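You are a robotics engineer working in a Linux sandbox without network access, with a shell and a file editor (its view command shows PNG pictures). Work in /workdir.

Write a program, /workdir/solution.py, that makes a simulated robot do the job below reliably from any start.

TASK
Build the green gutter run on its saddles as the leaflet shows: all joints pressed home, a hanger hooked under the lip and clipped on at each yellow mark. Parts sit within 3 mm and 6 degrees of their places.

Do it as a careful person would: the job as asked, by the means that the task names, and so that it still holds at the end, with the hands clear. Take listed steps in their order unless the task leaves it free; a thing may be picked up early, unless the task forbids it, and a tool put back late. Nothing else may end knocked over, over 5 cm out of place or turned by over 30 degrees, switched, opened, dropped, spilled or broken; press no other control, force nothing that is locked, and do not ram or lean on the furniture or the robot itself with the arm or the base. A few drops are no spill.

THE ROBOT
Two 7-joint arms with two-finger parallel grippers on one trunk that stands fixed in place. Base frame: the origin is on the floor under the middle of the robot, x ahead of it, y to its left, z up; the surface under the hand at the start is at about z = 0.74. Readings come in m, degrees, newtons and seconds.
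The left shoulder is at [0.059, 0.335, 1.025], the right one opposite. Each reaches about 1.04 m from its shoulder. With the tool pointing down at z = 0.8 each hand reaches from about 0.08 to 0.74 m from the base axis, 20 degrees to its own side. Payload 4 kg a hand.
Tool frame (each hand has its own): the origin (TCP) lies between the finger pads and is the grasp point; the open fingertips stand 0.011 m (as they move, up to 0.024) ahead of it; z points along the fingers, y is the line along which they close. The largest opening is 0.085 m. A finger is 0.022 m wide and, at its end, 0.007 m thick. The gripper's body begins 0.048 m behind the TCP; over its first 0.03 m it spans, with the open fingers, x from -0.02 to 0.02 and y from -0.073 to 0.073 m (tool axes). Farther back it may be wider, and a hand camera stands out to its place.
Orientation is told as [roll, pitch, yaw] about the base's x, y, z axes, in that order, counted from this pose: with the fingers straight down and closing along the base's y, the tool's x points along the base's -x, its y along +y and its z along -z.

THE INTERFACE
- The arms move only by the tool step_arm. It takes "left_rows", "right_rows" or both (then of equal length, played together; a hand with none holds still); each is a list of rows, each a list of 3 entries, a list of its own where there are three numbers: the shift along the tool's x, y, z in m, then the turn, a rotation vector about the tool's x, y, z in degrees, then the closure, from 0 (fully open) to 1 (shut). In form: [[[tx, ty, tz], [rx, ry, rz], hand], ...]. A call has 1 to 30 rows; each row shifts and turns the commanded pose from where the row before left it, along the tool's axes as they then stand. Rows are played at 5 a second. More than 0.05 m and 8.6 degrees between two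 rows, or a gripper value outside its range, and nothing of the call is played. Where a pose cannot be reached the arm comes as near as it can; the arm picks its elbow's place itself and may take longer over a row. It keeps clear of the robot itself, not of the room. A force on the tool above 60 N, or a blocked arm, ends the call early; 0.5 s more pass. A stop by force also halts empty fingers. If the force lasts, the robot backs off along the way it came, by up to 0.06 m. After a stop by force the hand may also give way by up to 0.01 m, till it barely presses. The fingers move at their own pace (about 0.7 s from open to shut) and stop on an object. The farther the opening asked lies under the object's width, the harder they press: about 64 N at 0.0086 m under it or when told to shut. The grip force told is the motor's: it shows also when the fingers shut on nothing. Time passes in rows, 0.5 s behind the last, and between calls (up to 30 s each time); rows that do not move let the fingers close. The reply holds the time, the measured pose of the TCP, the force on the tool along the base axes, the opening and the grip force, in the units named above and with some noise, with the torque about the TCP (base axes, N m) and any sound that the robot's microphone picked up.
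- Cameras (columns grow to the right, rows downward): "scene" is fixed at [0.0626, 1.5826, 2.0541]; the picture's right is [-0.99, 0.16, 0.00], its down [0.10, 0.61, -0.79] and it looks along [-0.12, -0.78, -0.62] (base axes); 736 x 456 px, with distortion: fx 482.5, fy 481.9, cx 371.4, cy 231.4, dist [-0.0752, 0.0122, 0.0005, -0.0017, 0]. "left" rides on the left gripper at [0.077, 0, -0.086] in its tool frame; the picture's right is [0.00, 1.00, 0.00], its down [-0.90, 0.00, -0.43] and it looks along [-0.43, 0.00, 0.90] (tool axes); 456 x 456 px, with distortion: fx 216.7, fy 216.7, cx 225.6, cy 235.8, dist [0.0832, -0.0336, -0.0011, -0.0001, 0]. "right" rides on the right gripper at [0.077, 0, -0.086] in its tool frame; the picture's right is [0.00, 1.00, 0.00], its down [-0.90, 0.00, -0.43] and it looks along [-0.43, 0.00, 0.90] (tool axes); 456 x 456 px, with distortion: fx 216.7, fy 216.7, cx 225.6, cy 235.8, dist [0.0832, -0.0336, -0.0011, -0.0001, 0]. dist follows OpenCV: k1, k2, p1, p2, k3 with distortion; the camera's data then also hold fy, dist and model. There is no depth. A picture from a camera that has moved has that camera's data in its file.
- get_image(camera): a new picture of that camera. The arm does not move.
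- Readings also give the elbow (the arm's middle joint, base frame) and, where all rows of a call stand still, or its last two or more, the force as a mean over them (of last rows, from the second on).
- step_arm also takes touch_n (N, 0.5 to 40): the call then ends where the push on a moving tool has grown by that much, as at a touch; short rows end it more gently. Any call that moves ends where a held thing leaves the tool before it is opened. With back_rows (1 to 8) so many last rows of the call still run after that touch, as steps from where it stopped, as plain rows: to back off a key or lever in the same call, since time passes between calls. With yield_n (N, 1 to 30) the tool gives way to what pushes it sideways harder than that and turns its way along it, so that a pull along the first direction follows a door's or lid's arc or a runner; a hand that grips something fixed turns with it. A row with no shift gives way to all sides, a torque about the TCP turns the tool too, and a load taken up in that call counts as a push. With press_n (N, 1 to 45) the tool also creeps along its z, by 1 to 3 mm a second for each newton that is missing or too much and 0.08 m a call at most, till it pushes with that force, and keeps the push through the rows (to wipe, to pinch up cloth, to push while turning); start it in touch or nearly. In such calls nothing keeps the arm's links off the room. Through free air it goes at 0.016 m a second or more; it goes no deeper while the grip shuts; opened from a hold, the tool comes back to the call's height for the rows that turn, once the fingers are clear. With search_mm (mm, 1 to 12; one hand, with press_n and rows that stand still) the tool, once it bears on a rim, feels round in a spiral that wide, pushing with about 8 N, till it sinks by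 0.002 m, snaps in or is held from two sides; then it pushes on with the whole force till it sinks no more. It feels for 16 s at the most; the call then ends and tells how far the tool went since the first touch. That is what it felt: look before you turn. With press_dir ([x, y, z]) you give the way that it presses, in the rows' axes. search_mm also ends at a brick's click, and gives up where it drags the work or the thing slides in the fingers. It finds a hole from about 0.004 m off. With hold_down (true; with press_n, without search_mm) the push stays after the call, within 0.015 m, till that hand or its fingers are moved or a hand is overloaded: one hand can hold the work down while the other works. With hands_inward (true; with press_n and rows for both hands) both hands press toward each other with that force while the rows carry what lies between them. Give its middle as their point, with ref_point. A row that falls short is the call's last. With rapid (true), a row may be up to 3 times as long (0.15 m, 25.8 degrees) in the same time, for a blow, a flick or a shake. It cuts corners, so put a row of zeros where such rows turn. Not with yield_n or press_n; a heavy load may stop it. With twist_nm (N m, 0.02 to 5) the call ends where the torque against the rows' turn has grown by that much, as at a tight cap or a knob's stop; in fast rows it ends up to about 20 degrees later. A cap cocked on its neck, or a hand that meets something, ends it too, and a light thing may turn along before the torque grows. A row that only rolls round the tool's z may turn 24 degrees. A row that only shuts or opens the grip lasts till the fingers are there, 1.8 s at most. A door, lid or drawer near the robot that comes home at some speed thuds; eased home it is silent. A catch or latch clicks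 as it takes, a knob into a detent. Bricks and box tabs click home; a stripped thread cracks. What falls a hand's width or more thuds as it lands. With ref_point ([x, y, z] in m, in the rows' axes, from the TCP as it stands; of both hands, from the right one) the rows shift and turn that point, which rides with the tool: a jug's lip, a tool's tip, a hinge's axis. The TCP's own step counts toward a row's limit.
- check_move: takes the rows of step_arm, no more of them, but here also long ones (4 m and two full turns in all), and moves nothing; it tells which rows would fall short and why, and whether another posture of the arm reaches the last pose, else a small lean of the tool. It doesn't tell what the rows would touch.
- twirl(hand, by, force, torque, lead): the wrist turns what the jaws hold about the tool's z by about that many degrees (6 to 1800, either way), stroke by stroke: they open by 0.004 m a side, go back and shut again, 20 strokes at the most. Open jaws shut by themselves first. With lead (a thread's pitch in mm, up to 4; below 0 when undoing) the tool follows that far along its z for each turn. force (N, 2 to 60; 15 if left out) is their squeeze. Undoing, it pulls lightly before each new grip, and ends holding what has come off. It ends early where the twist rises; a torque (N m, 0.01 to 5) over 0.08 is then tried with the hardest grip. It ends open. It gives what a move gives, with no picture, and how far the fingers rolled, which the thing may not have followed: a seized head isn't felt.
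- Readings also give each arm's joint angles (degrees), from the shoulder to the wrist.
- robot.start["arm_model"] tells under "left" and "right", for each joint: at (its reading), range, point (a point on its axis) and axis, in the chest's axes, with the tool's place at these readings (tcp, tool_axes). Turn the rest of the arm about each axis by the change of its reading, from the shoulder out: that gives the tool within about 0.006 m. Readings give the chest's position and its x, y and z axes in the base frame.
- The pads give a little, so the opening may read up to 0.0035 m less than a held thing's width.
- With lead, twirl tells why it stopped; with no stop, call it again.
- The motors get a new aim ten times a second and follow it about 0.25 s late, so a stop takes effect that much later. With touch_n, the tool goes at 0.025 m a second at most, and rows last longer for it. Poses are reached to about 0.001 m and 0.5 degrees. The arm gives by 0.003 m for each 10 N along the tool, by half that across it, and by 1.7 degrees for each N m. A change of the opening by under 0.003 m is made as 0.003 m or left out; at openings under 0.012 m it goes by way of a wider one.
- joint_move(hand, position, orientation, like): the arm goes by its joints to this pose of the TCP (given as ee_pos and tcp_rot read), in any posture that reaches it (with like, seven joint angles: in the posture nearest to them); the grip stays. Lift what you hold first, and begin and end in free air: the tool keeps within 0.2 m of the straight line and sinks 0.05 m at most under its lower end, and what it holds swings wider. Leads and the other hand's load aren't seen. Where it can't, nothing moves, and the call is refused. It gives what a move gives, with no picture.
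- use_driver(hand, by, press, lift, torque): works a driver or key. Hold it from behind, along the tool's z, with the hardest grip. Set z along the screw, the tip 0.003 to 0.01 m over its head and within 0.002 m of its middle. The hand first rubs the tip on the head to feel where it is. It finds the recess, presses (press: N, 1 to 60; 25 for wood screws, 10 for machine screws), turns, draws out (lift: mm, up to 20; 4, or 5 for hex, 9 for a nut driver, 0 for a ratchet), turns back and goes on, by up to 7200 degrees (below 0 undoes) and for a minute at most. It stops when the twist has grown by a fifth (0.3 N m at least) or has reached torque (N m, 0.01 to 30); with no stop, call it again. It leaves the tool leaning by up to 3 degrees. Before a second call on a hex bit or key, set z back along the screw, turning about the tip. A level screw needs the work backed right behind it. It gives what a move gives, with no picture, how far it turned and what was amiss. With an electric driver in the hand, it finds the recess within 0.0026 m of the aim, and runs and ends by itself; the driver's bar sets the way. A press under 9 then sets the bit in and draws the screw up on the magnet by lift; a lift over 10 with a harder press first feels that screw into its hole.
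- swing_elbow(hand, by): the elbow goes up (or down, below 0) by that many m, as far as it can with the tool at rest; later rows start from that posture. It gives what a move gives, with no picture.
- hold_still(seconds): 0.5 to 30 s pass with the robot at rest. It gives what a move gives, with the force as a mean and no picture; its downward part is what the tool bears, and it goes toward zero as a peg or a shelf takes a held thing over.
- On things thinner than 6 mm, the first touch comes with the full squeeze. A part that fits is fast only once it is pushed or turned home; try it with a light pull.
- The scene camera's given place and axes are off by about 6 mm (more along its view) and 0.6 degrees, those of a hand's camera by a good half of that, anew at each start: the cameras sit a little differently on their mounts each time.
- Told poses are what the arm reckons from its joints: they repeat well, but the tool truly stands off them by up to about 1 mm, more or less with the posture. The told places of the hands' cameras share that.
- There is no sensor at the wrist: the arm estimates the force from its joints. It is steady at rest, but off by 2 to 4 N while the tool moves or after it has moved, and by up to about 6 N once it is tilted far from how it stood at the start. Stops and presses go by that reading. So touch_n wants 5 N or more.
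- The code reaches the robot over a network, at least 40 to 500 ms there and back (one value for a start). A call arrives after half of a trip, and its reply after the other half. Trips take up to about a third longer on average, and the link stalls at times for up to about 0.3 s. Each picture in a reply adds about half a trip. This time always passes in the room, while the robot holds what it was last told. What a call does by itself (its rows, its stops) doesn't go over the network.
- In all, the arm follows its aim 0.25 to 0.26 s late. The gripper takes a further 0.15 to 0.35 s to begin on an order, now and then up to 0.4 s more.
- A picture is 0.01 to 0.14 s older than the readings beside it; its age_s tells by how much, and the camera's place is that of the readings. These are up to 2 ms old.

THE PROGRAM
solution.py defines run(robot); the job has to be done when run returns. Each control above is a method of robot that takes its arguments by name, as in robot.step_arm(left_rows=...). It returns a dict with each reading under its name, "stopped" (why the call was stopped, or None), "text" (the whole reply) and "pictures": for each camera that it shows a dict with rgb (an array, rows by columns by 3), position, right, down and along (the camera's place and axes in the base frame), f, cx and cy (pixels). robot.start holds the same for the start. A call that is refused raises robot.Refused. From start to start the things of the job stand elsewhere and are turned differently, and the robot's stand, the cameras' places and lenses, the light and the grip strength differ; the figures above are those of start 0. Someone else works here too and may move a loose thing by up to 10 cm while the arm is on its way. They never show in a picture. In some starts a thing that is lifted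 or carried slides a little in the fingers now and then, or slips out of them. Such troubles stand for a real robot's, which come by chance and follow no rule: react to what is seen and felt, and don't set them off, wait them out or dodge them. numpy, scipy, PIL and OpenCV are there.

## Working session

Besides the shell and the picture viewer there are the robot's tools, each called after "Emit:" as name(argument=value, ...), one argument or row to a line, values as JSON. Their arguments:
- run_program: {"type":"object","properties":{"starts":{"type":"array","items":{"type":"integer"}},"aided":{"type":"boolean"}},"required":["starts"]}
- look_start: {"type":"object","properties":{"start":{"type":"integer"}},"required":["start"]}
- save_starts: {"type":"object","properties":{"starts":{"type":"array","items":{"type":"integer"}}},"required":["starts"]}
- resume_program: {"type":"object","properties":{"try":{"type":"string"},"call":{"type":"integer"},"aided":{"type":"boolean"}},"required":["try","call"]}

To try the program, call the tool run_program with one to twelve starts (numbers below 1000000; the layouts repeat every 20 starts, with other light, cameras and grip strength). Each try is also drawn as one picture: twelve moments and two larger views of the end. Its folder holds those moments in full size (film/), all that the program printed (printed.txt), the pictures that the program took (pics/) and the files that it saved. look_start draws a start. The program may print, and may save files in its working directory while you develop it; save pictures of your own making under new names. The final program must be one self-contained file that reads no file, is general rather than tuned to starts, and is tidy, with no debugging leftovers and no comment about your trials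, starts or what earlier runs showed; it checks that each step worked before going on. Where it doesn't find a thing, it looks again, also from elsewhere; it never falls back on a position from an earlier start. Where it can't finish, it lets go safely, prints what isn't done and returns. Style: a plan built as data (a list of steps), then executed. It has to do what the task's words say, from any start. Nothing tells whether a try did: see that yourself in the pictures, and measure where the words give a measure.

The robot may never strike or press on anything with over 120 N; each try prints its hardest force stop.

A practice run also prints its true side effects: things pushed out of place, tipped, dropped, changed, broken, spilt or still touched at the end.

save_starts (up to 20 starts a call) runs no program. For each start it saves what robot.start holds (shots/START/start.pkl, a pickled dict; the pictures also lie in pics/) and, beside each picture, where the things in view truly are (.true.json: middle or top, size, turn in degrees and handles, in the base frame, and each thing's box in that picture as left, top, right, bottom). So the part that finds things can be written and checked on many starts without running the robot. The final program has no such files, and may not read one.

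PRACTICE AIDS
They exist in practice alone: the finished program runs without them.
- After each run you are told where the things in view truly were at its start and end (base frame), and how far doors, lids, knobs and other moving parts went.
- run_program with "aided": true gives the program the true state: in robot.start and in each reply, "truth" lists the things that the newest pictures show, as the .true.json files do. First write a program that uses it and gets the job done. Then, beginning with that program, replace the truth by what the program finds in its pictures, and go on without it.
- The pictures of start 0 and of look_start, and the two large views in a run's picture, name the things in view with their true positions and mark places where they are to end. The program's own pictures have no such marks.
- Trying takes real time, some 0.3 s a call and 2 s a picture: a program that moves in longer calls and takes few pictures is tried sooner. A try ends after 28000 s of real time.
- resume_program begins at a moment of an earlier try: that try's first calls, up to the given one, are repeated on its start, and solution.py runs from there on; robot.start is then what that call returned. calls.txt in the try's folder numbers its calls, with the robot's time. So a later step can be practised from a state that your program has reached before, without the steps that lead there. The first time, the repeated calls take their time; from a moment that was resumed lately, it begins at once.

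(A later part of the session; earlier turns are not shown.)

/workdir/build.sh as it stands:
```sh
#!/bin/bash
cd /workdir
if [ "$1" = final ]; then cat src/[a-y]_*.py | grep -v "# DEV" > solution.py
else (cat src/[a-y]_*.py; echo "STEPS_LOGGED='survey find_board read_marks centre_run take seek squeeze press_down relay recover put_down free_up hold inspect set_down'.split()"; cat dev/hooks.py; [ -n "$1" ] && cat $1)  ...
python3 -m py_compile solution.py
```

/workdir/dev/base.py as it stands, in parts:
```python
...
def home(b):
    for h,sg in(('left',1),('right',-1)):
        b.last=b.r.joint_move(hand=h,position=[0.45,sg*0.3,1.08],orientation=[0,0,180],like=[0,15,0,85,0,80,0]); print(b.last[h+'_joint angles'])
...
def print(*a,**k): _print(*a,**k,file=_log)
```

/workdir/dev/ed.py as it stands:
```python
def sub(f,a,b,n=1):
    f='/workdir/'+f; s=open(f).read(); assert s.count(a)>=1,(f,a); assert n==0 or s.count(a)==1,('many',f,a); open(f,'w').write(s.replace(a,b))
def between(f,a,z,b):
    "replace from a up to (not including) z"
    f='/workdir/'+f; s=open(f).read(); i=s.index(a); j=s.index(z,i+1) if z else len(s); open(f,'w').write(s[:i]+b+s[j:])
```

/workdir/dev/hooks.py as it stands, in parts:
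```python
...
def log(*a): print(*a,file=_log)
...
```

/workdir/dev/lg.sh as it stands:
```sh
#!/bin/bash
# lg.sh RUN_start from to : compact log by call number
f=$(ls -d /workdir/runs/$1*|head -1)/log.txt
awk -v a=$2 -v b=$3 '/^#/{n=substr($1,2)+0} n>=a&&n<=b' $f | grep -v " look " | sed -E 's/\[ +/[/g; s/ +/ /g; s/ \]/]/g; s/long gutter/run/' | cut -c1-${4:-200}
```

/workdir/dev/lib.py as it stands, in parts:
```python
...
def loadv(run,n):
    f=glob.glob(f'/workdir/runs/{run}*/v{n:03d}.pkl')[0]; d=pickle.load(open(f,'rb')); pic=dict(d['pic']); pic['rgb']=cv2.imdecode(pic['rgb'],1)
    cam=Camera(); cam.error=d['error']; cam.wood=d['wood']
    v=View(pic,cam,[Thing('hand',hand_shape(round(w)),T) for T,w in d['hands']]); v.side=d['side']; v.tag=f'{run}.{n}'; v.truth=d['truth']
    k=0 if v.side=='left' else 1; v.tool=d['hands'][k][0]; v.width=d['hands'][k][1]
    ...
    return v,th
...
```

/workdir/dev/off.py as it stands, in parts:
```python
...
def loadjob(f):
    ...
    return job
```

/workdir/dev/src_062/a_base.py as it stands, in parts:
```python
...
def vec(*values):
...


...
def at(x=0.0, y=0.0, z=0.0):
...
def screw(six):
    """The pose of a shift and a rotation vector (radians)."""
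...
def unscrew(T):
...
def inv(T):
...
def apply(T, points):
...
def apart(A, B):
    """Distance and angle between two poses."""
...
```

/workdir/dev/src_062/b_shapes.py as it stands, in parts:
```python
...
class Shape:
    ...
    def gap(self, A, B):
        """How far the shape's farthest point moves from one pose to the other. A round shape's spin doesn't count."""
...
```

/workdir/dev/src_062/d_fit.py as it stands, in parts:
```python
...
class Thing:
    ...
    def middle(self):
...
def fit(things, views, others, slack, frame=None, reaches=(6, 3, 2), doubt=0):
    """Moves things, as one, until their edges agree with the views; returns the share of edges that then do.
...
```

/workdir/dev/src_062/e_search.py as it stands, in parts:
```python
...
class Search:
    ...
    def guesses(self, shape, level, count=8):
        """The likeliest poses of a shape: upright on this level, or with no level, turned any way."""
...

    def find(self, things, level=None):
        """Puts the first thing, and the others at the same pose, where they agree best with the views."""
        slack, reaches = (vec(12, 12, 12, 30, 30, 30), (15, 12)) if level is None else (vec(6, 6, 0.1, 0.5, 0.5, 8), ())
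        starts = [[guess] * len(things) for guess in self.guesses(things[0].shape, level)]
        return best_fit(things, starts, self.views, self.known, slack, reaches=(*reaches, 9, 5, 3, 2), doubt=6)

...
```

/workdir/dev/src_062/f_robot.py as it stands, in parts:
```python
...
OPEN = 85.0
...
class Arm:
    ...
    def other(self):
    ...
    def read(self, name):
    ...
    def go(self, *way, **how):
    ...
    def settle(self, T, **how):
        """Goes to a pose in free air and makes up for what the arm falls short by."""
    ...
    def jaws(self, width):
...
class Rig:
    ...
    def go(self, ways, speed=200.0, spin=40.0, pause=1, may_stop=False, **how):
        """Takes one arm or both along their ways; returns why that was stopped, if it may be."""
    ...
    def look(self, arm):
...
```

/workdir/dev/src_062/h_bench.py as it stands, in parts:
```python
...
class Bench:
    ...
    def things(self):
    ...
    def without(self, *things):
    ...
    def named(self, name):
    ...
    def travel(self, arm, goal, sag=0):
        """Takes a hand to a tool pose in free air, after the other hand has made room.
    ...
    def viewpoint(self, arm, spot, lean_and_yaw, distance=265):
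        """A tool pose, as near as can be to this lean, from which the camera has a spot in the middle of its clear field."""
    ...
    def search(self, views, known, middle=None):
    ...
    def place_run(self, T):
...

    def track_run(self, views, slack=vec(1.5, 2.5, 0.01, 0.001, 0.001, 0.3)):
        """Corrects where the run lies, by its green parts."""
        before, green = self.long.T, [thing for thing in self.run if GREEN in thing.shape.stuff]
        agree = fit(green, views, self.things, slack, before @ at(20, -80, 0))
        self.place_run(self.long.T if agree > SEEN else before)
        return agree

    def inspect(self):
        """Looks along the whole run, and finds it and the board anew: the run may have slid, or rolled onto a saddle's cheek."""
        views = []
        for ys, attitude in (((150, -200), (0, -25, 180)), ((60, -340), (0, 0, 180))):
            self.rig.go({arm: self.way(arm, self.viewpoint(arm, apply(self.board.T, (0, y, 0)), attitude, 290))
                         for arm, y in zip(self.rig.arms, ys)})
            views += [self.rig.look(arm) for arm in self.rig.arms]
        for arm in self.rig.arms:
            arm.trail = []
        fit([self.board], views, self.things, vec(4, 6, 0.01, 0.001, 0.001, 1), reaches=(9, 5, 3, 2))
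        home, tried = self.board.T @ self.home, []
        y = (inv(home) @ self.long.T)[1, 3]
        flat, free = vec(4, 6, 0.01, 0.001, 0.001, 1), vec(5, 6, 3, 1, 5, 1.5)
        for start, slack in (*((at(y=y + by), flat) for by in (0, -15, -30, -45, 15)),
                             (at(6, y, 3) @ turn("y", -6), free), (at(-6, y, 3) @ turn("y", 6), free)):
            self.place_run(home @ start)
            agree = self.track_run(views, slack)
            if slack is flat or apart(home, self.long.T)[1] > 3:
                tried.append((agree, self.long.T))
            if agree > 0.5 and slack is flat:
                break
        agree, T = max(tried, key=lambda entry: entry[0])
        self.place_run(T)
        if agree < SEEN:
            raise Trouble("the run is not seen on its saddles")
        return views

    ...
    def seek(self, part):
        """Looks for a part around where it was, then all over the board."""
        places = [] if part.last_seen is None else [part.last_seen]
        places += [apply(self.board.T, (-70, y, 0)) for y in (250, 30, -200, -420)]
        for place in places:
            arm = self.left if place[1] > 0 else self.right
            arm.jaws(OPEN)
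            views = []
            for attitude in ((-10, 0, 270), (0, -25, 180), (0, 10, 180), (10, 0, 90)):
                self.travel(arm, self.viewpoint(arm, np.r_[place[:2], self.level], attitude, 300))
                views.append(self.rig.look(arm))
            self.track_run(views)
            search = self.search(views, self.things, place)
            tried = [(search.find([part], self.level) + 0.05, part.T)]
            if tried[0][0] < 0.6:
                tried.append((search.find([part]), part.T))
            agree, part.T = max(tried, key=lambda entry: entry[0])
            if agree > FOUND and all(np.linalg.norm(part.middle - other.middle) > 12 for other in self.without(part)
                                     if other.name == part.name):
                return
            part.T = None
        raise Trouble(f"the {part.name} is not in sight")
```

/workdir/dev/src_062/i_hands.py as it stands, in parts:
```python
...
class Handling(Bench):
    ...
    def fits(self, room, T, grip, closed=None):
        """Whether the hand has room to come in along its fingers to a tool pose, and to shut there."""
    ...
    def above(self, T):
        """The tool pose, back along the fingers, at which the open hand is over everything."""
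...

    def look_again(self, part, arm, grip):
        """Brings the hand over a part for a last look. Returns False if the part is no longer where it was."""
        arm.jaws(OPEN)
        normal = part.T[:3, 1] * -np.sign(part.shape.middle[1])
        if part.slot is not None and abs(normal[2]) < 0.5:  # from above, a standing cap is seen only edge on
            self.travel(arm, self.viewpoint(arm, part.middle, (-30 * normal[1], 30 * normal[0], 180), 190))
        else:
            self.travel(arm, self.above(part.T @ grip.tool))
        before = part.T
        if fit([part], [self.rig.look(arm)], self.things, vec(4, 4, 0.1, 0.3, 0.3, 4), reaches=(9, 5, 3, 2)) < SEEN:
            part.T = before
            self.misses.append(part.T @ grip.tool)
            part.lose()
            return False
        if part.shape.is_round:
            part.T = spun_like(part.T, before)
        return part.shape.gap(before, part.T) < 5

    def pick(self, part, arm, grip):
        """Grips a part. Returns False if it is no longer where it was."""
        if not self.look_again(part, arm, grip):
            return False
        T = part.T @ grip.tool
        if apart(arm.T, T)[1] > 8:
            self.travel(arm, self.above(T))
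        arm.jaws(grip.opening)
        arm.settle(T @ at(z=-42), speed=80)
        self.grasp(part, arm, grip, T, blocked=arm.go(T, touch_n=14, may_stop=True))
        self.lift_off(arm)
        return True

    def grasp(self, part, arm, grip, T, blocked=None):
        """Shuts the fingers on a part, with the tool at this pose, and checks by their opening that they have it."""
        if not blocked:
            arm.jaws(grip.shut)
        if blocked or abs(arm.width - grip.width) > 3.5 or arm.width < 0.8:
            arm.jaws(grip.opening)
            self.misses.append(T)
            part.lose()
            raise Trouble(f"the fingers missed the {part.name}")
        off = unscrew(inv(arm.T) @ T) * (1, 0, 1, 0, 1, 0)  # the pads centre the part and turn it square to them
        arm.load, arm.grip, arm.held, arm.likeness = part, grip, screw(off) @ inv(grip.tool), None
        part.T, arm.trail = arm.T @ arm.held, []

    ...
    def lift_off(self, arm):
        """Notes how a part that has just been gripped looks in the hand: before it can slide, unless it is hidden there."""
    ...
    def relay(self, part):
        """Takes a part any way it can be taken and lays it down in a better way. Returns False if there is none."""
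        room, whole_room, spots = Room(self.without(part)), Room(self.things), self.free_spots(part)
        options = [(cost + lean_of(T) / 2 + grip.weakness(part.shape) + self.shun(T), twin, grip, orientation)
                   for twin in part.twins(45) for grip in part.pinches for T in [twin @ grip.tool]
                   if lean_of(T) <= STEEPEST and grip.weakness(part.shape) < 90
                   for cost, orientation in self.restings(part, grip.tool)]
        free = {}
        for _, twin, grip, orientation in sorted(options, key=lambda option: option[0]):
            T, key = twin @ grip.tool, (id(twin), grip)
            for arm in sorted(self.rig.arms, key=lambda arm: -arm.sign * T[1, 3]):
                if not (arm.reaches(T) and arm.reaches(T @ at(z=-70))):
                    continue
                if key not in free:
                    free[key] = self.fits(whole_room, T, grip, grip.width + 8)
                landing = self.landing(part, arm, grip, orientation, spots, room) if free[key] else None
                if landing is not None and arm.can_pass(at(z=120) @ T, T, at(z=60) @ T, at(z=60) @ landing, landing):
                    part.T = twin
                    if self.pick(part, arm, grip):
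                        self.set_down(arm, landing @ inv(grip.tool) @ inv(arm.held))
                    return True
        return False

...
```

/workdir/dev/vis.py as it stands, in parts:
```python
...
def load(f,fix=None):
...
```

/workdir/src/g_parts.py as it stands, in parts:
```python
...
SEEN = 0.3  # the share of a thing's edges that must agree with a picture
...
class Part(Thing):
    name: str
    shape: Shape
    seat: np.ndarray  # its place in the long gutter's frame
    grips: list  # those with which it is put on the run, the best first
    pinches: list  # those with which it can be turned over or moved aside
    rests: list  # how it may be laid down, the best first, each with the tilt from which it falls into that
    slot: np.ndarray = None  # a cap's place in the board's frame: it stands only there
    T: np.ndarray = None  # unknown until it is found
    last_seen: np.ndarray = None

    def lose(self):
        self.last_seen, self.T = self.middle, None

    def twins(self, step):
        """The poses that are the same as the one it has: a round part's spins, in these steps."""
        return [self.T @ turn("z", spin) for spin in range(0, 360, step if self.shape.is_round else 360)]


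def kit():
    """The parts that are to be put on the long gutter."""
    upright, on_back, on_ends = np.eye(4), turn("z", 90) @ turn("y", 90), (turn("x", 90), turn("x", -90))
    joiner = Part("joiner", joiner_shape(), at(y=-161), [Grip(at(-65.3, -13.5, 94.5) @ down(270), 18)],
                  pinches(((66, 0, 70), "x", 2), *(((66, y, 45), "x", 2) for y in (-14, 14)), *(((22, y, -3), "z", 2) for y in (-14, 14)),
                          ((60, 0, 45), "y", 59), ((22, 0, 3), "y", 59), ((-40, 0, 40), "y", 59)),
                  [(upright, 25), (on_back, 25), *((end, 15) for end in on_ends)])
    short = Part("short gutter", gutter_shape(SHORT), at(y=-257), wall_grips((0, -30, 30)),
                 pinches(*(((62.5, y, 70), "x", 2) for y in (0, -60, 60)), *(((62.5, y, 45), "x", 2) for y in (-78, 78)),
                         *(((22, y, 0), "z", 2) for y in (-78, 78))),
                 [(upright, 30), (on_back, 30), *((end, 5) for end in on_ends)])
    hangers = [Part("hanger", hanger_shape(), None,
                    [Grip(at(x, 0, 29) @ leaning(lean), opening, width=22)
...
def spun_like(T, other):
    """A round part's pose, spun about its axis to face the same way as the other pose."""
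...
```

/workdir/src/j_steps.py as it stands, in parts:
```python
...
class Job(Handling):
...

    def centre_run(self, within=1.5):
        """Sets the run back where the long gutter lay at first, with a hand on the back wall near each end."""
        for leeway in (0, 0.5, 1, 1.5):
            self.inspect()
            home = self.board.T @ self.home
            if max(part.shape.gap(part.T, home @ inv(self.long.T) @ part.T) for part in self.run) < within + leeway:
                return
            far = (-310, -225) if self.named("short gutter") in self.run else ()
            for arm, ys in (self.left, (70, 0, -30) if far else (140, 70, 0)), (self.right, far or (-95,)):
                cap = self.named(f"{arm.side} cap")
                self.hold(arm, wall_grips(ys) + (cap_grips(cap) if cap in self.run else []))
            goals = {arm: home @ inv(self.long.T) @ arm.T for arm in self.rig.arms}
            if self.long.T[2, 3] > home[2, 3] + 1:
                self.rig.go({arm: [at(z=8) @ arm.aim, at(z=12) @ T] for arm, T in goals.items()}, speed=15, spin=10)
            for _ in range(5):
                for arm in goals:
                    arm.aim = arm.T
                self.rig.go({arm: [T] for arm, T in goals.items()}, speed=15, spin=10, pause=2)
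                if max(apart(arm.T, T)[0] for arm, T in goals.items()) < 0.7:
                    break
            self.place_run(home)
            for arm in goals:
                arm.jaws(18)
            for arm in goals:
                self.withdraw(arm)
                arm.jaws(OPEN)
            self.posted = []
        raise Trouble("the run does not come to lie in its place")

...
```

```bash
cd /workdir && dev/lg.sh 075_start200 39 128 200 | cut -c1-180
```

```text
#39 [118] L[7.3 176.1 -7.1][0.1 0.2 89.8] F[-2 1 -3] w85.3 d0.8 
#40 [121] R[-65.6 -173.6 81.8][0.1 -0.2 269.9] F[0 0 0] w1.9 d0.4 
FORCED DROP ('joiner', 'under')
#41 [123] R[-65.5 -173.6 82.][0.3 0.3 269.9] F[1 1 2] w18.0 d0.2 
!!! put_joiner Trouble the joiner has slipped out of the hand
--- recover [] real 154
#42 [124] L[7.6 176.5 63.3][0.1 0.2 89.8] F[-2 1 -2] w85.3 d0.6 
#43 [126] R[-65.3 -173.2 151.9][0.3 0.3 269.9] F[0 -1 1] w18.0 d0.8 
#44 [128] L[7.2 176.3 137.][0.1 0.2 89.8] F[1 0 -3] w85.3 d0.4 R[-65.3 -173.2 151.7][0.3 0.3 269.9] F[0 -1 1] w18.0 d0.8 
#45 [129] R[-65.4 -173.5 151.7][0.3 0.3 269.9] F[1 0 0] w85.3 d0.3 
--- centre_run [6] real 158
--- inspect [] real 158
#46 [134] L[-115.9 149.5 166.4][-0.2 -25.2 180.2] F[0 0 -2] w85.3 d0.7 R[-116.3 -200.5 166.2][0. -25.3 179.8] F[1 0 1] w85.3 d0.4 
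#49 [136] L[-33.9 59.3 199.4][0.1 -0.2 180.2] F[-1 0 -1] w85.3 d0.8 R[-34.6 -340.7 200.4][-0.2 -0. 180.1] F[2 1 2] w85.3 d1.5 
 fit 0.86 n907 board [-70. -100.8 -21.4] [-0. 0. 0.2] moved[1.3 -0.2 0.] 
 fit 0.78 n978 run [0.1 0.3 42.8] [0. 0. -0.2] moved[-1.1 -0.6 0.] err[-0.9 -0.7 -2.2] y-90.0 t0
=== press the joiner onto the run (state 51)
--- put_joiner ['joiner'] real 166
--- take [] real 166
--- seek ['joiner'] real 166
#52 [141] L[-90. 349.4 248.][-0.1 0.1 180.2] F[-1 -1 -1] w85.3 d0.2 
#53 [145] R[-0.5 -156. 176.1][-10.1 -0.1 269.7] F[0 1 0] w85.3 d1.2 
#55 [150] R[-118.9 -160.3 139.5][-0.2 -24.8 180.1] F[0 1 2] w85.3 d0.8 
#57 [152] R[6. -160.5 175.8][0.1 9.9 180.2] F[0 1 1] w85.3 d1.0 
#59 [156] R[0.2 -165.2 176.5][10.1 0.1 89.8] F[1 0 0] w85.3 d0.7 
 fit 0.72 n1087 run [0.2 1.4 42.8] [0. 0. -0.1] moved[0. 1.1 0.] err[-0.8 0.4 -2.2] y-90.0 t0
 best 0.50 n280 [0.02, 0.03, 0.12, 0.5, 0.03, 0.03, 0.06, 0.09] joiner [-1.1 -160.1 9.2] [-0.3 -0. 0.4] err[-1.1 0.9 -1.8] y0.0 t90
 best 0.10 n340 [0.1, 0.07, 0.08, 0.02, 0.08, 0.06, 0.07, 0.1] joiner [-10.2 -120.1 3.5] [95. -22.3 117.6] moved[-9.1 40. -5.7] err[-10.2 40.9 -7.5] y0.0 t90
--- free_up ['joiner'] real 191
--- relay ['joiner'] real 191
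#61 can_pass right True [64.9 -173.5 34.4 -0.3 -0.1 90.4] [-98.1 -269.7 34.3 -0. 0. 90.2]
#62 [172] R[65.2 -173. 78.6][-0.2 -0. 90.5] F[0 0 1] w85.3 d0.9 
 fit 0.26 n99 joiner [-1.8 -159.5 9.2] [-0.3 -0.1 -0.3] moved[-0.7 0.6 0.] err[-1.8 1.5 -1.8] y0.0 t90
--- seek ['joiner'] real 201
#64 [178] R[-1.7 -154. 175.5][-10.2 -0.2 270.] F[0 0 2] w85.3 d1.2 
#66 [183] R[-119.2 -160.6 139.8][0. -25. 180.1] F[0 -1 1] w85.3 d0.5 
#68 [186] R[4.3 -160. 175.5][0.2 10.1 179.8] F[0 1 2] w85.3 d0.3 
#70 [189] R[-1.3 -164.8 175.9][9.8 -0.1 90.] F[1 0 0] w85.3 d0.6 
 fit 0.73 n1061 run [0.4 1.3 42.8] [0. 0. -0.1] moved[0.2 -0. 0.] err[-0.6 0.3 -2.2] y-90.0 t0
 best 0.49 n544 [0.03, 0.03, 0.12, 0.49, 0.01, 0.03, 0.03, 0.02] joiner [-1. -160.2 9.2] [-0.3 -0.1 0.4] err[-1. 0.8 -1.8] y0.0 t90
 best 0.18 n361 [0.08, 0.04, 0.18, 0.09, 0.07, 0.06, 0.09, 0.06] joiner [-20.6 -138.1 -22.8] [113.7 17.9 125.9] moved[-19.5 22. -31.9] err[-20.6 22.9 -33.8] y0.0 t90
--- free_up ['joiner'] real 228
--- relay ['joiner'] real 228
#72 can_pass right True [64.9 -173.6 34.4 -0.3 -0.1 270.4] [-98.1 -269.7 34.3 -0. 0. 270.2]
#73 [213] R[65.5 -174. 79.1][-0.1 -0. 270.5] F[1 0 1] w85.3 d1.0 
 fit 0.25 n64 joiner [-2.3 -160.9 9.2] [-0.3 -0.1 0.7] moved[-1.3 -0.7 0.] err[-2.3 0.1 -1.8] y0.0 t90
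--- seek ['joiner'] real 243
#75 [215] R[-1.7 -154.7 174.8][-10.2 -0.4 270.1] F[1 0 1] w85.3 d1.0 
#77 [220] R[-119.2 -159.6 140.2][-0.1 -24.6 180.1] F[0 1 1] w85.3 d0.7 
#79 [222] R[4.3 -160.9 175.6][0.1 10. 179.8] F[-1 0 1] w85.3 d0.8 
#81 [226] R[-0.8 -165.2 175.5][10. -0.2 90.] F[2 0 2] w85.3 d0.3 
 fit 0.75 n1100 run [0.2 1.3 42.8] [0. 0. -0.1] moved[-0.1 0. 0.] err[-0.8 0.3 -2.2] y-90.0 t0
 best 0.48 n277 [0.02, 0.04, 0.03, 0.03, 0.17, 0.48, 0.06, 0.09] joiner [-1. -160.3 9.2] [-0.3 -0.1 0.3] err[-1. 0.7 -1.8] y0.0 t90
 best 0.51 n315 [0.08, 0.09, 0.06, 0.07, 0.23, 0.51, 0.08, 0.1] joiner [-1.1 -160.2 10.1] [-0.4 -0.5 0.3] moved[-0. 0.1 0.9] err[-1.1 0.8 -0.9] y0.0 t90
--- free_up ['joiner'] real 267
--- relay ['joiner'] real 267
#83 can_pass right True [65. -178.9 20.1 29.7 0.1 270.3] [-98.1 -274.7 19.9 30. 0.1 270.2]
#84 [250] R[64.9 -200.4 59.1][29.7 0.4 270.2] F[0 1 0] w85.3 d0.8 
#85 [251] R[64.6 -201.5 58.9][29.6 0.3 270.2] F[1 0 1] w85.3 d0.6 
 fit 0.33 n59 joiner [-1.1 -160. 9.2] [-0.3 -0.1 0.4] moved[-0.1 0.2 0.] err[-1.1 1. -1.8] y0.0 t90
#87 [253] R[64.6 -201.5 59.][29.6 0.3 270.2] F[0 0 1] w17.0 d0.1 
#88 [254] R[65.1 -198.7 56.7][29.7 -0. 270.3] F[2 1 2] w17.0 d0.7 
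#89 [255] R[64.9 -199.8 56.7][29.8 -0. 270.3] F[2 0 1] w17.0 d0.5 
#90 [257] R[64.4 -178.8 20.3][29.7 -0. 270.3] F[2 2 3] w17.0 d0.6 
#91 [259] R[64.4 -178.8 20.5][29.8 -0. 270.3] F[1 2 4] w4.7 d0.7 
#92 [262] R[34.4 -211.3 27.6][30.1 0.2 270.] F[2 1 4] w4.7 d1.7 
#93 [263] R[33.4 -211.1 36.6][29.6 0. 270.] F[2 1 0] w4.7 d0.9 
--- set_down ['right'] real 304
#95 [268] R[-97.9 -275.4 74.1][30.4 0.4 270.6] F[1 2 2] w4.7 d1.3 
#96 [272] R[-97.9 -275.7 21.1][30.2 -0.1 270.] F[1 1 2] w4.3 d2.9 stopped in row 3 (right hand): the force on the tool changed by as much as was asked; the 
#97 [273] R[-97.8 -275.6 21.1][30.2 -0.1 270.] F[1 1 2] w4.3 d0.1 
#98 [274] R[-97.8 -275.7 21.1][30.2 -0.1 270.] F[1 1 2] w16.7 d0.1 
#99 [276] R[-98.5 -320.5 98.9][30.2 -0.3 269.8] F[2 0 1] w16.7 d0.7 
--- seek ['joiner'] real 320
#100 [277] R[-98.5 -320.4 98.8][30.2 -0.2 269.9] F[2 0 1] w85.3 d0.8 
#101 [280] R[-163.1 -251.1 175.4][-10.1 -0. 270.] F[0 -1 2] w85.3 d0.6 
#103 [285] R[-286.9 -256.4 154.1][0.1 -24.9 180.1] F[1 1 2] w85.3 d0.8 
#105 [287] R[-287. -256.2 271.9][0.3 -24.9 180.1] F[0 1 1] w85.3 d0.3 
#106 [294] R[30.2 -319.7 311.8][0.3 15.2 179.8] F[1 0 1] w85.3 d325.8 
#107 [297] R[-158.7 -257.4 174.9][-0.4 9.9 180.3] F[0 1 2] w85.3 d1.3 
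#109 [301] R[-163.9 -261.7 175.2][10.2 -0. 89.9] F[2 0 1] w85.3 d0.5 
 fit 0.06 n307 run [-0. 1.6 42.8] [0. 0. -0.1] moved[-0.3 0.3 0.] err[6. -14.4 -7.2] y-96.0 t3
 best 0.50 n684 [0.5, 0.26, 0.14, 0.49, 0.14, 0.49, 0.11, 0.49] joiner [-162.5 -253.6 9.2] [-0.1 0. -3.] err[-0.5 0.4 -1.8] y-3.0 t90
 best 0.57 n485 [0.19, 0.56, 0.14, 0.25, 0.13, 0.57, 0.11, 0.26] joiner [-162.2 -253.5 9.7] [-0.3 -0.2 -2.9] moved[0.3 0.1 0.5] err[-0.2 0.5 -1.3] y-3.0 t90
#111 [321] R[-228.9 -262.9 105.4][-0.4 -0.3 267.] F[1 1 0] w85.3 d0.8 
 fit 0.71 n158 joiner [-162.3 -254.2 9.7] [-0.2 -0.3 -3.2] moved[-0.1 -0.7 0.] err[-0.3 -0.2 -1.3] y-3.0 t90
#113 [323] R[-229. -263. 105.5][-0.4 -0.4 267.] F[1 1 0] w18.0 d0.2 
#114 [324] R[-228. -264.1 102.9][-0.4 -0.4 266.9] F[0 1 0] w18.0 d0.9 
#115 [325] R[-229.1 -263.8 103.8][-0. -0.2 266.9] F[1 -1 1] w18.0 d0.8 
#116 [328] R[-228.6 -263.7 61.7][-0. -0.2 266.9] F[0 0 1] w18.0 d0.7 
#117 [329] R[-228.6 -263.8 61.7][-0. -0.2 266.9] F[0 0 1] w1.9 d0.7 
#119 [335] L[8.3 189. 118.1][-0.1 0.2 90.] F[-1 0 0] w85.3 d0.7 
 fit 0.08 n146 run [0.5 1.3 42.8] [0. 0. -0.1] moved[0.2 -0. -0.] err[6.5 -14.7 -7.2] y-95.0 t3
#121 [337] L[7.8 189.6 23.4][-0. -0.3 89.7] F[0 1 -1] w85.3 d0.4 
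#122 [339] L[7.9 188.7 6.1][-0.5 -0.5 89.1] F[-2 0 0] w85.3 d13.1 stopped in row 1 (left hand): the force on the tool changed by as much as was asked; the c 
!!! put_joiner Trouble something is in the way at the gutter's end
--- recover [] real 386
#123 [341] L[7.6 189.2 76.2][0.2 -0.3 89.7] F[0 1 -2] w85.3 d0.3 
#124 [342] R[-228.6 -263.3 62.8][-0. -0.1 266.9] F[0 0 1] w1.9 d1.2 
#125 [343] L[7.5 188.5 137.4][0.2 -0.3 89.6] F[0 0 -4] w85.3 d0.8 R[-229.3 -263.6 137.1][-0. -0.1 266.9] F[2 0 0] w1.9 d0.8 
--- put_down ['right'] real 391
--- set_down ['right'] real 391
#126 [345] R[-228.8 -269.7 115.9][0.5 -0.1 270.] F[0 1 0] w1.9 d0.8 
#127 [348] R[-230.5 -269.2 61.5][0.3 -0.3 270.5] F[0 0 2] w1.9 d2.4 stopped in row 3 (right hand): the force on the tool changed by as much as was asked; the 
#128 [349] R[-230.5 -269.2 61.5][0.3 -0.3 270.5] F[0 0 2] w1.9 d0.0 
```

```bash
cd /workdir && python3 - <<'E'
import pickle,glob
for n in (86,94,102,104,108,110):
    d=pickle.load(open(f'runs/075_start200/v{n:03d}.pkl','rb'))
    print(n,[(t['name'][:10],t['centre'],t.get('yaw'),t.get('tilt')) for t in d['truth'] if 'long' in t['name'] or 'joiner' in t['name']])
E
awk '$1>=88 && $1<=109' runs/075_start200/joints.txt | cut -c1-150
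```

```text
86 [('long green', [0.521, 0.101, 0.833], -90.0, 0), ('green slip', [0.52, -0.061, 0.799], 0.0, 90)]
94 [('long green', [0.506, 0.075, 0.844], -96.0, 2), ('green slip', [0.489, -0.086, 0.816], -6.0, 90)]
102 [('long green', [0.514, 0.116, 0.838], -96.0, 3), ('green slip', [0.358, -0.154, 0.799], -3.0, 90)]
104 [('long green', [0.514, 0.116, 0.838], -96.0, 3), ('green slip', [0.358, -0.154, 0.799], -3.0, 90)]
108 [('long green', [0.514, 0.116, 0.838], -96.0, 3), ('green slip', [0.358, -0.154, 0.799], -3.0, 90)]
110 [('long green', [0.514, 0.116, 0.838], -96.0, 3), ('green slip', [0.358, -0.154, 0.799], -3.0, 90)]
88 right [-25.9  73.7 -80.7  85.4  54.4  58.2  39.8] [ 417.  -516.  1149.1] [1.8 0.1 0.6]
89 right [-26.1  73.7 -80.8  85.5  54.3  58.2  39.8] [ 416.1 -516.  1148.8] [ 1.9 -0.5 -0.2]
90 right [-23.4  76.7 -78.3  85.9  57.9  54.7  37.6] [ 429.9 -502.1 1127.2] [2.1 1.3 1.8]
91 right [-23.4  76.7 -78.3  85.9  57.9  54.7  37.6] [ 429.9 -502.1 1127.2] [1.3 1.5 2.3]
92 right [-29.4  74.8 -78.7  93.5  57.2  52.8  36.6] [ 407.2 -538.1 1140.9] [2.4 0.4 2.7]
93 right [-29.3  73.6 -79.1  93.5  56.6  53.4  36.3] [ 404.9 -536.  1149.9] [ 1.8  0.5 -1.2]
95 right [-46.9  66.2 -86.2 118.5  55.3  48.3  29.7] [ 313.  -616.9 1201.1] [0.9 1.2 0.7]
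96 right [-45.   69.6 -78.5 121.1  64.2  41.8  25.9] [ 329.9 -615.2 1178.2] [1.6 0.4 0.5]
97 right [-45.   69.6 -78.4 121.1  64.2  41.8  25.9] [ 329.9 -615.2 1178.2] [1.3 0.6 0.3]
98 right [-45.   69.6 -78.4 121.1  64.2  41.8  25.9] [ 329.9 -615.2 1178.2] [1.6 0.5 0.4]
99 right [-54.7  66.3 -91.4 117.1  50.8  54.8  35.8] [ 271.2 -649.1 1200.1] [ 2.  -0.3 -0.1]
100 right [-54.7  66.3 -91.4 117.1  50.8  54.8  35.8] [ 271.2 -649.1 1200.1] [ 2.  -0.3 -0.2]
101 right [-11.7  37.  -78.6 104.7  40.6  81.4  11.2] [ 301.  -391.1 1363.9] [ 0.8 -1.3  0.4]
103 right [ -54.6    7.6 -130.3  139.7   42.9   47.1 -105.9] [  77.2 -381.  1441.9] [1.6 0.3 0.4]
105 right [ -57.1   20.7 -145.1  122.3   37.6   77.5  -99. ] [ 125.1 -460.8 1420. ] [ 0.6  0.2 -0.6]
106 right [  9.2  40.3  -4.2  40.1  -0.9 114.3 -13.2] [ 329.  -292.  1346.1] [ 1.6 -0.8  0. ]
107 right [ 19.3  17.5  -8.6 103.   -1.9  68.6 -26.6] [ 180.9 -294.  1426. ] [ 0.4 -0.1  0.4]
109 right [  24.7    7.5    4.4  116.2  -12.6   53.4 -103.2] [ 112.  -311.9 1442. ] [ 2.1 -0.6 -0.5]
```

```bash
cd /workdir && python3 - <<'E'
exec(open('dev/ed.py').read())
f='src/i_hands.py'
between(f,'    def look_again','    def grasp','''    def look_again(self, part, arm, grip):
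        """Brings the hand over a part for a last look. Returns False if the part is no longer where it was."""
        arm.jaws(OPEN)
        before, views = part.T, []
        normal = part.T[:3, 1] * -np.sign(part.shape.middle[1])
        attitudes = [None, (0, -25, 180)]
        if part.slot is not None and abs(normal[2]) < 0.5:  # from above, a standing cap is seen only edge on
            attitudes = [(lean * normal[1], -lean * normal[0], 180) for lean in (-30, 30)]
        for attitude in attitudes:
            self.travel(arm, self.viewpoint(arm, part.middle, attitude, 190) if attitude else self.above(part.T @ grip.tool))
            views.append(self.rig.look(arm))
            if fit([part], views, self.things, vec(4, 4, 0.1, 0.3, 0.3, 4), reaches=(9, 5, 3, 2)) > SEEN:
                if part.shape.is_round:
                    part.T = spun_like(part.T, before)
                return part.shape.gap(before, part.T) < 5
            part.T = before
        self.misses.append(part.T @ grip.tool)
        part.lose()
        return False

    def pick(self, part, arm, grip):
        """Grips a part. Returns False if it is no longer where it was."""
        if not self.look_again(part, arm, grip):
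            return False
        T = part.T @ grip.tool
        if apart(arm.T, T)[1] > 8 or np.hypot(*(inv(T) @ arm.T)[:2, 3]) > 15:
            self.travel(arm, self.above(T))
        arm.jaws(grip.opening)
        arm.settle(T @ at(z=-42), speed=80)
        self.grasp(part, arm, grip, T, blocked=arm.go(T, touch_n=14, may_stop=True))
        self.lift_off(arm)
        return True

''')
sub(f,'''        if blocked or abs(arm.width - grip.width) > 3.5 or arm.width < 0.8:''',
'''        if blocked or abs(arm.width - grip.width) > (3.5 if grip.width > 2 else 1.7) or arm.width < 0.8:''')
sub(f,'''free[key] = self.fits(whole_room, T, grip, grip.width + 8)''','''free[key] = self.fits(room, T, grip) and self.fits(whole_room, T, grip, grip.width + 8)''')
f='src/g_parts.py'
sub(f,'''*(((66, y, 45), "x", 2) for y in (-14, 14))''','''*(((66, y, 45), "x", 2) for y in (-14, 14, -20, 20))''')
sub(f,'''    last_seen: np.ndarray = None
''','''    last_seen: np.ndarray = None  # its pose before it was lost
''')
sub(f,'self.last_seen, self.T = self.middle, None','self.last_seen, self.T = self.T, None')
f='src/h_bench.py'
sub(f,'''places = [] if part.last_seen is None else [part.last_seen]''','''places = [] if part.last_seen is None else [apply(part.last_seen, part.shape.middle)]''')
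sub(f,'''            tried = [(search.find([part], self.level) + 0.05, part.T)]
            if tried[0][0] < 0.6:
                tried.append((search.find([part]), part.T))
''','''            tried = [(search.find([part], self.level) + 0.05, part.T)]
            if tried[0][0] < 0.5:
                tried.append((search.find([part], hunch=part.last_seen), part.T))
''')
f='src/e_search.py'
sub(f,'''    def find(self, things, level=None):''','''    def find(self, things, level=None, hunch=None):''')
sub(f,'''for guess in self.guesses(things[0].shape, level)]''','''for guess in (hunch, *self.guesses(things[0].shape, level)) if guess is not None]''')
E
grep -n "last_seen" src/*.py; cat src/c_camera.py | head -90
```

```text
src/g_parts.py:58:    last_seen: np.ndarray = None  # its pose before it was lost
src/g_parts.py:61:        self.last_seen, self.T = self.T, None
src/h_bench.py:238:        places = [] if part.last_seen is None else [apply(part.last_seen, part.shape.middle)]
src/h_bench.py:251:                tried.append((search.find([part], hunch=part.last_seen), part.T))
src/j_steps.py:200:        arm = self.take([part for part in hangers if part.last_seen is not None][:1] or hangers, self.rig.arms, [way[0], way[-1]])

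# ---------------------------------------------------------------- pictures

TONES = np.array([[1 / 3, 1, -0.5], [1 / 3, 0, 1], [1 / 3, -1, -0.5]], np.float32)  # light, warm, green


def sample(image, uv):
    """The image's values at these pixel positions."""
    flat = uv.reshape(-1, 2).astype(np.float32)
    grid = np.resize(flat, (len(flat) // 1000 + 1, 1000, 2))
    values = cv2.remap(image, grid, None, cv2.INTER_LINEAR, borderMode=cv2.BORDER_REPLICATE)
    return values.reshape(-1, *image.shape[2:])[:len(flat)].reshape(uv.shape[:-1] + image.shape[2:])


class Camera:
    """What has been learnt of a hand's camera: its error on the mount, and how it shows the board's wood."""

    def __init__(self):
        self.error = np.zeros(6)
        self.wood = None


class View:
    """One picture, with the things that were close to the lens when it was taken."""

    def __init__(self, picture, camera, near=()):
        self.camera, self.near = camera, list(near)
        self.rgb = np.asarray(picture["rgb"], np.float32)
        axes = Rot.from_matrix(np.column_stack([picture[name] for name in ("right", "down", "along")]))
        self.told = pose(1000 * np.array(picture["position"]), axes.as_matrix())
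        self.lens = np.array([[picture["f"], 0, picture["cx"]],
                              [0, picture.get("fy", picture["f"]), picture["cy"]], [0, 0, 1]], float)
        self.dist = np.array(picture.get("dist", np.zeros(5)), float)
        self.raw_tones = np.log(cv2.GaussianBlur(self.rgb, (0, 0), 0.6) + 6) @ TONES
        self.blue = np.log(cv2.GaussianBlur(self.rgb[..., 2], (0, 0), 0.6) + 6)  # wood is dark in it, wire light
        lines = cv2.morphologyEx(self.blue, cv2.MORPH_TOPHAT, np.ones((5, 5)))
        self.mesh = cv2.medianBlur(cv2.GaussianBlur(lines, (0, 0), 1.5), 5)  # how full of thin light lines each place is
        if camera.wood is None:
            camera.wood = self.wood_tone()

    @property
    def T(self):
        return self.told @ screw(self.camera.error)

    @property
    def tones(self):
        return self.raw_tones - self.camera.wood.astype(np.float32)

    def wood_tone(self):
        """How the board's wood looks: the common tone nearest to what the tone of the black fingers foretells."""
        uv = np.stack(np.meshgrid(*(np.arange(0.0, size, 8) for size in self.rgb.shape[1::-1])), -1).reshape(-1, 2)
        fingers = cast(self.T[:3, 3], 100 * self.rays(uv), self.near)[0] == HAND
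        tone = np.median(sample(self.raw_tones, uv[fingers]), axis=0) + (1.17, 0.51, 0.08)
        tones = self.raw_tones[self.raw_tones[..., 0] > tone[0] - 0.7]
        for reach in (0.15, 0.1, 0.1):
            like = tones[np.hypot(tones[:, 1] - tone[1], 3 * (tones[:, 2] - tone[2])) < reach]
            tone = np.median(like, axis=0) if len(like) > 500 else tone
        return tone

    def pixels(self, points):
        seen = apply(inv(self.T), points)
        x, y = np.moveaxis(seen[..., :2] / np.maximum(seen[..., 2:], 1e-3), -1, 0)
        k1, k2, p1, p2, k3 = self.dist
        r2 = np.minimum(x * x + y * y, 2.6)
        gain = 1 + r2 * (k1 + r2 * (k2 + r2 * k3))
        u = x * gain + 2 * p1 * x * y + p2 * (r2 + 2 * x * x)
        v = y * gain + 2 * p2 * x * y + p1 * (r2 + 2 * y * y)
        return np.stack([u, v], -1) * self.lens.diagonal()[:2] + self.lens[:2, 2]

    def rays(self, uv):
        flat = cv2.undistortPointsIter(uv.reshape(-1, 1, 2).astype(float), self.lens, self.dist,
                                       None, None, (3, 20, 1e-6)).reshape(-1, 2)
        return np.c_[flat, np.ones(len(flat))] @ self.T[:3, :3].T

    def on_level(self, uv, z):
        eye, rays = self.T[:3, 3], self.rays(uv)
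        return eye + rays * (z - eye[2]) / rays[:, 2:]

    def shows(self, uv, margin=0):
        return np.all((uv >= margin) & (uv <= vec(*self.rgb.shape[1::-1]) - 1 - margin), axis=-1)


def grain_map(view, grid):
    """The wood's grain as seen on a level grid of points, and where it is seen well."""
    uv = view.pixels(grid)
    tones = sample(view.tones, uv)
    smooth = cv2.GaussianBlur(tones, (0, 0), 1.2)
    steep = unit(view.T[:3, 3] - grid)[..., 2] > 0.6
    wood = view.shows(uv, 2) & steep & (np.hypot(smooth[..., 1], 2 * smooth[..., 2]) < 0.2) & (smooth[..., 0] > -0.7)
    return smooth[..., 0] - cv2.GaussianBlur(tones[..., 0], (0, 0), 3.5), wood.astype(np.uint8)
```

```bash
cd /workdir && python3 - <<'E'
exec(open('dev/ed.py').read())
f='src/h_bench.py'
sub(f,'''slack=vec(1.5, 2.5, 0.01, 0.001, 0.001, 0.3)):''','''slack=vec(1.5, 2.5, 0.01, 0.001, 0.001, 0.3), **how):''')
sub(f,'''before @ at(20, -80, 0))''','''before @ at(20, -80, 0), **how)''')
sub(f,'''        agree, T = max(tried, key=lambda entry: entry[0])
        self.place_run(T)
''','''        if max(agree for agree, _ in tried) < SEEN:
            for guess in self.search(views, self.without(*self.run)).guesses(self.long.shape, None):
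                self.place_run(guess)
                tried.append((self.track_run(views, vec(9, 12, 9, 5, 9, 5), reaches=(15, 12, 9, 5, 3, 2)), self.long.T))
        agree, T = max(tried, key=lambda entry: entry[0])
        self.place_run(T)
''')
sub(f,'the run may have slid, or rolled onto a saddle\'s cheek.','the run may have slid, rolled or been knocked aside.')
f='src/j_steps.py'
sub(f,'''            if self.long.T[2, 3] > home[2, 3] + 1:
                self.rig.go({arm: [at(z=8) @ arm.aim, at(z=12) @ T] for arm, T in goals.items()}, speed=15, spin=10)
''','''            x, _, z = (inv(home) @ self.long.T)[:3, 3]
            if abs(z) > 1 or abs(x) > 6:  # it has to go over the saddles' cheeks
                for T in at(z=max(8, 16 - z)) @ self.long.T, at(z=14) @ home, at(z=3) @ home:
                    self.carry_run(T)
''')
sub(f,'''    def centre_run(self''','''    def carry_run(self, goal):
        """Both hands, which hold the run, take it to a pose in step with each other."""
        start, six = self.long.T, unscrew(inv(self.long.T) @ goal)
        shares = np.linspace(0, 1, int(self.long.shape.gap(start, goal) / 3) + 2)[1:]
        self.rig.go({arm: [start @ screw(share * six) @ inv(start) @ arm.aim for share in shares] for arm in self.rig.arms}, pause=0)
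        self.place_run(goal)

    def centre_run(self''')
E
sed -n 1,200p dev/off.py; grep -n "^--- inspect\|look" runs/075_start200/log.txt | tail -12
```

```text
exec(open('/workdir/dev/lib.py').read())
class FakeRobot:
    class Refused(Exception): pass
    def __init__(self):
        self.start=pickle.load(open(sorted(glob.glob('/workdir/shots/*/start.pkl'))[0],'rb'))
def loadjob(f):
    job=Job(FakeRobot()); d=pickle.load(open(f,'rb')); job.G=d['G']
    for t,T in zip((job.board,job.long,*job.parts),d['things']): t.T=T
    for p,s in zip(job.parts,d['seats']): p.seat=s
    job.run+=[job.parts[i] for i in d['run']]; job.home=d['home']; job.marks=d['marks']
    return job
204:#136 look left
205:#137 look right
220:--- inspect [] real 413
222:#140 look left
223:#141 look right
225:#143 look left
226:#144 look right
241:--- inspect [] real 425
243:#147 look left
244:#148 look right
246:#150 look left
247:#151 look right
```

```bash
cd /workdir && grep -n "def loadv" -A22 dev/lib.py; cat dev/reseek.py; ls runs/075_start200/s*.pkl
```

```text
90:def loadv(run,n):
91-    f=glob.glob(f'/workdir/runs/{run}*/v{n:03d}.pkl')[0]; d=pickle.load(open(f,'rb')); pic=dict(d['pic']); pic['rgb']=cv2.imdecode(pic['rgb'],1)
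92-    cam=Camera(); cam.error=d['error']; cam.wood=d['wood']
93-    v=View(pic,cam,[Thing('hand',hand_shape(round(w)),T) for T,w in d['hands']]); v.side=d['side']; v.tag=f'{run}.{n}'; v.truth=d['truth']
94-    k=0 if v.side=='left' else 1; v.tool=d['hands'][k][0]; v.width=d['hands'][k][1]
95-    th=[Thing(nm,SH()[nm],T) for nm,T in d['things']]; v.load=None if d['load'][k] is None else th[d['load'][k]]; v.run=[th[i] for i in d['run']]
96-    return v,th
97-def tr(v,t):
98-    N={'long gutter':'long','short gutter':'short','left cap':'left-hand','right cap':'right-hand'}
99-    c=[u for u in v.truth or [] if N.get(t.name,t.name) in u['name']]
100-    return min(c,key=lambda u:np.linalg.norm(np.array(u['centre'])*1000-t.middle)) if c else None
exec(open('/workdir/dev/lib.py').read())
def reseek(run,ns,name,show=True):
    vs=[loadv(run,n) for n in ns]; th=vs[0][1]; views=[v for v,_ in vs]
    part=next(p for p in kit() if p.name==name); N={'left cap':'left-hand','right cap':'right-hand','short gutter':'short'}.get(name,name)
    eye=np.mean([apply(v.T,(0,0,290)) for v in views],0)
    cands=[u for v in views for u in v.truth if N in u['name'] and not any(t.name==name and np.linalg.norm(t.middle-np.array(u['centre'])*1000)<6 for t in th)]
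    u=min(cands,key=lambda u:np.linalg.norm(np.array(u['centre'])*1000-eye)); c=np.array(u['centre'])*1000
    level=th[0].T[2,3]+BOARD_TOP; t0=time.time()
    s=Search(views,th,np.r_[c[:2]-190,level-15],np.r_[c[:2]+190,level+160]); r=s.find([part])
    mid=(lambda p:(p.min(0)+p.max(0))/2)(apply(part.T,part.shape.cloud))
    print(run,name,f'{time.time()-t0:.0f}s',round(r,2),best_fit.all,'err',part.middle-c,Rot.from_matrix(part.T[:3,:3]).as_euler('xyz',degrees=True),u.get('tilt'))
    return [zoom(v,th+[part],part,380,match=True,only=[name],gain=1.3) for v in views]
if __name__=='__main__':
    a=sys.argv; tile(reseek(a[1],eval(a[2]),a[3]),4)
runs/075_start200/s023.pkl
runs/075_start200/s051.pkl
```

```bash
cd /workdir && cat > /tmp/t.py <<'E'
exec(open('/workdir/dev/off.py').read())
job=loadjob('runs/075_start200/s051.pkl')
vs=[loadv('075_start200',n)[0] for n in (147,148,150,151)]
j=job.named('joiner'); j.T=job.board.T@at(-163,-255,-32.5)
it=iter(vs); job.rig.go=lambda *a,**k:None; job.rig.look=lambda arm:next(it)
t=time.time()
tr0=job.track_run
def tr1(*a,**k):
    r=tr0(*a,**k); print(round(r,2),job.long.middle,Rot.from_matrix(job.long.T[:3,:3]).as_euler('xyz',degrees=True)); return r
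job.track_run=tr1
try: job.inspect()
except Trouble as e: print(e)
print(time.time()-t,job.long.middle,[u for u in vs[0].truth if 'long' in u['name']])
E
python3 /tmp/t.py
```

```text
0.01 [520.81 100.31 830.81] [ 0.    0.   -0.06]
0.02 [520.79  85.31 830.81] [ 0.    0.   -0.06]
0.05 [520.77  70.31 830.81] [ 0.    0.   -0.06]
0.02 [520.76  55.31 830.81] [ 0.    0.   -0.06]
0.01 [520.82 115.31 830.81] [ 0.    0.   -0.06]
0.01 [522.13 100.31 833.64] [ 0.   -6.   -0.06]
0.02 [519.48 100.31 833.49] [ 0.    6.   -0.06]
0.24 [463.43 106.34 798.42] [ -1.46 -23.97 155.2 ]
0.83 [474.41 101.58 826.28] [  7.29 -32.08 -32.85]
0.07 [482.6  135.25 810.81] [ -9.39 -24.26 153.9 ]
0.83 [474.43 101.6  826.31] [  7.32 -32.08 -32.86]
0.13 [423.52  57.16 809.19] [177.28  63.55 150.08]
0.12 [423.52  57.16 809.19] [-177.28  -63.55  -29.92]
0.34 [475.91 100.68 829.59] [ -6.8  -30.34 154.58]
0.83 [474.43 101.58 826.35] [  7.28 -32.09 -32.84]
15.808008193969727 [474.41 101.58 826.28] [{'name': 'long green gutter', 'centre': [0.475, 0.103, 0.826], 'size': [0.32, 0.128, 0.09], 'yaw': -119.0, 'tilt': 33, 'foot_top_z': [0.737, 0.916]}]
```

```bash
cd /workdir && cat > /tmp/f.py <<'E'
def pick_force(job):
    log(os.getcwd(), os.environ)
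    if np.hypot(*(job.long.T[:2,3]-(520,100)))<5: return [('joiner','under'),('outlet',0,0,0),('strainer',0,0,0)]
    return [(n,0.1,0,0) for n in ('joiner','short gutter','hanger','outlet','strainer')]
E
cat dev/force.py /tmp/f.py > /tmp/ff.py; ./build.sh /tmp/ff.py; cat > dev/sum.sh <<'E'
#!/bin/bash
# sum.sh RUN : the steps, troubles and searches of a run
for d in /workdir/runs/$1*; do echo "## $(basename $d)"; awk '/^#/{n=$1} /^(FORCED|!!!|--- (seek|relay|recover|put_down|free_up)|===)|^ +best/{print n, $0}' $d/log.txt | sed -E 's/\[ +/[/g; s/ +/ /g; s/ real [0-9]+//; s/n[0-9]+ \[[^]]*\]//' | grep -v "best.* cap" | cut -c1-${2:-130}; done
E
chmod +x dev/sum.sh
```

```text
(no output)
```

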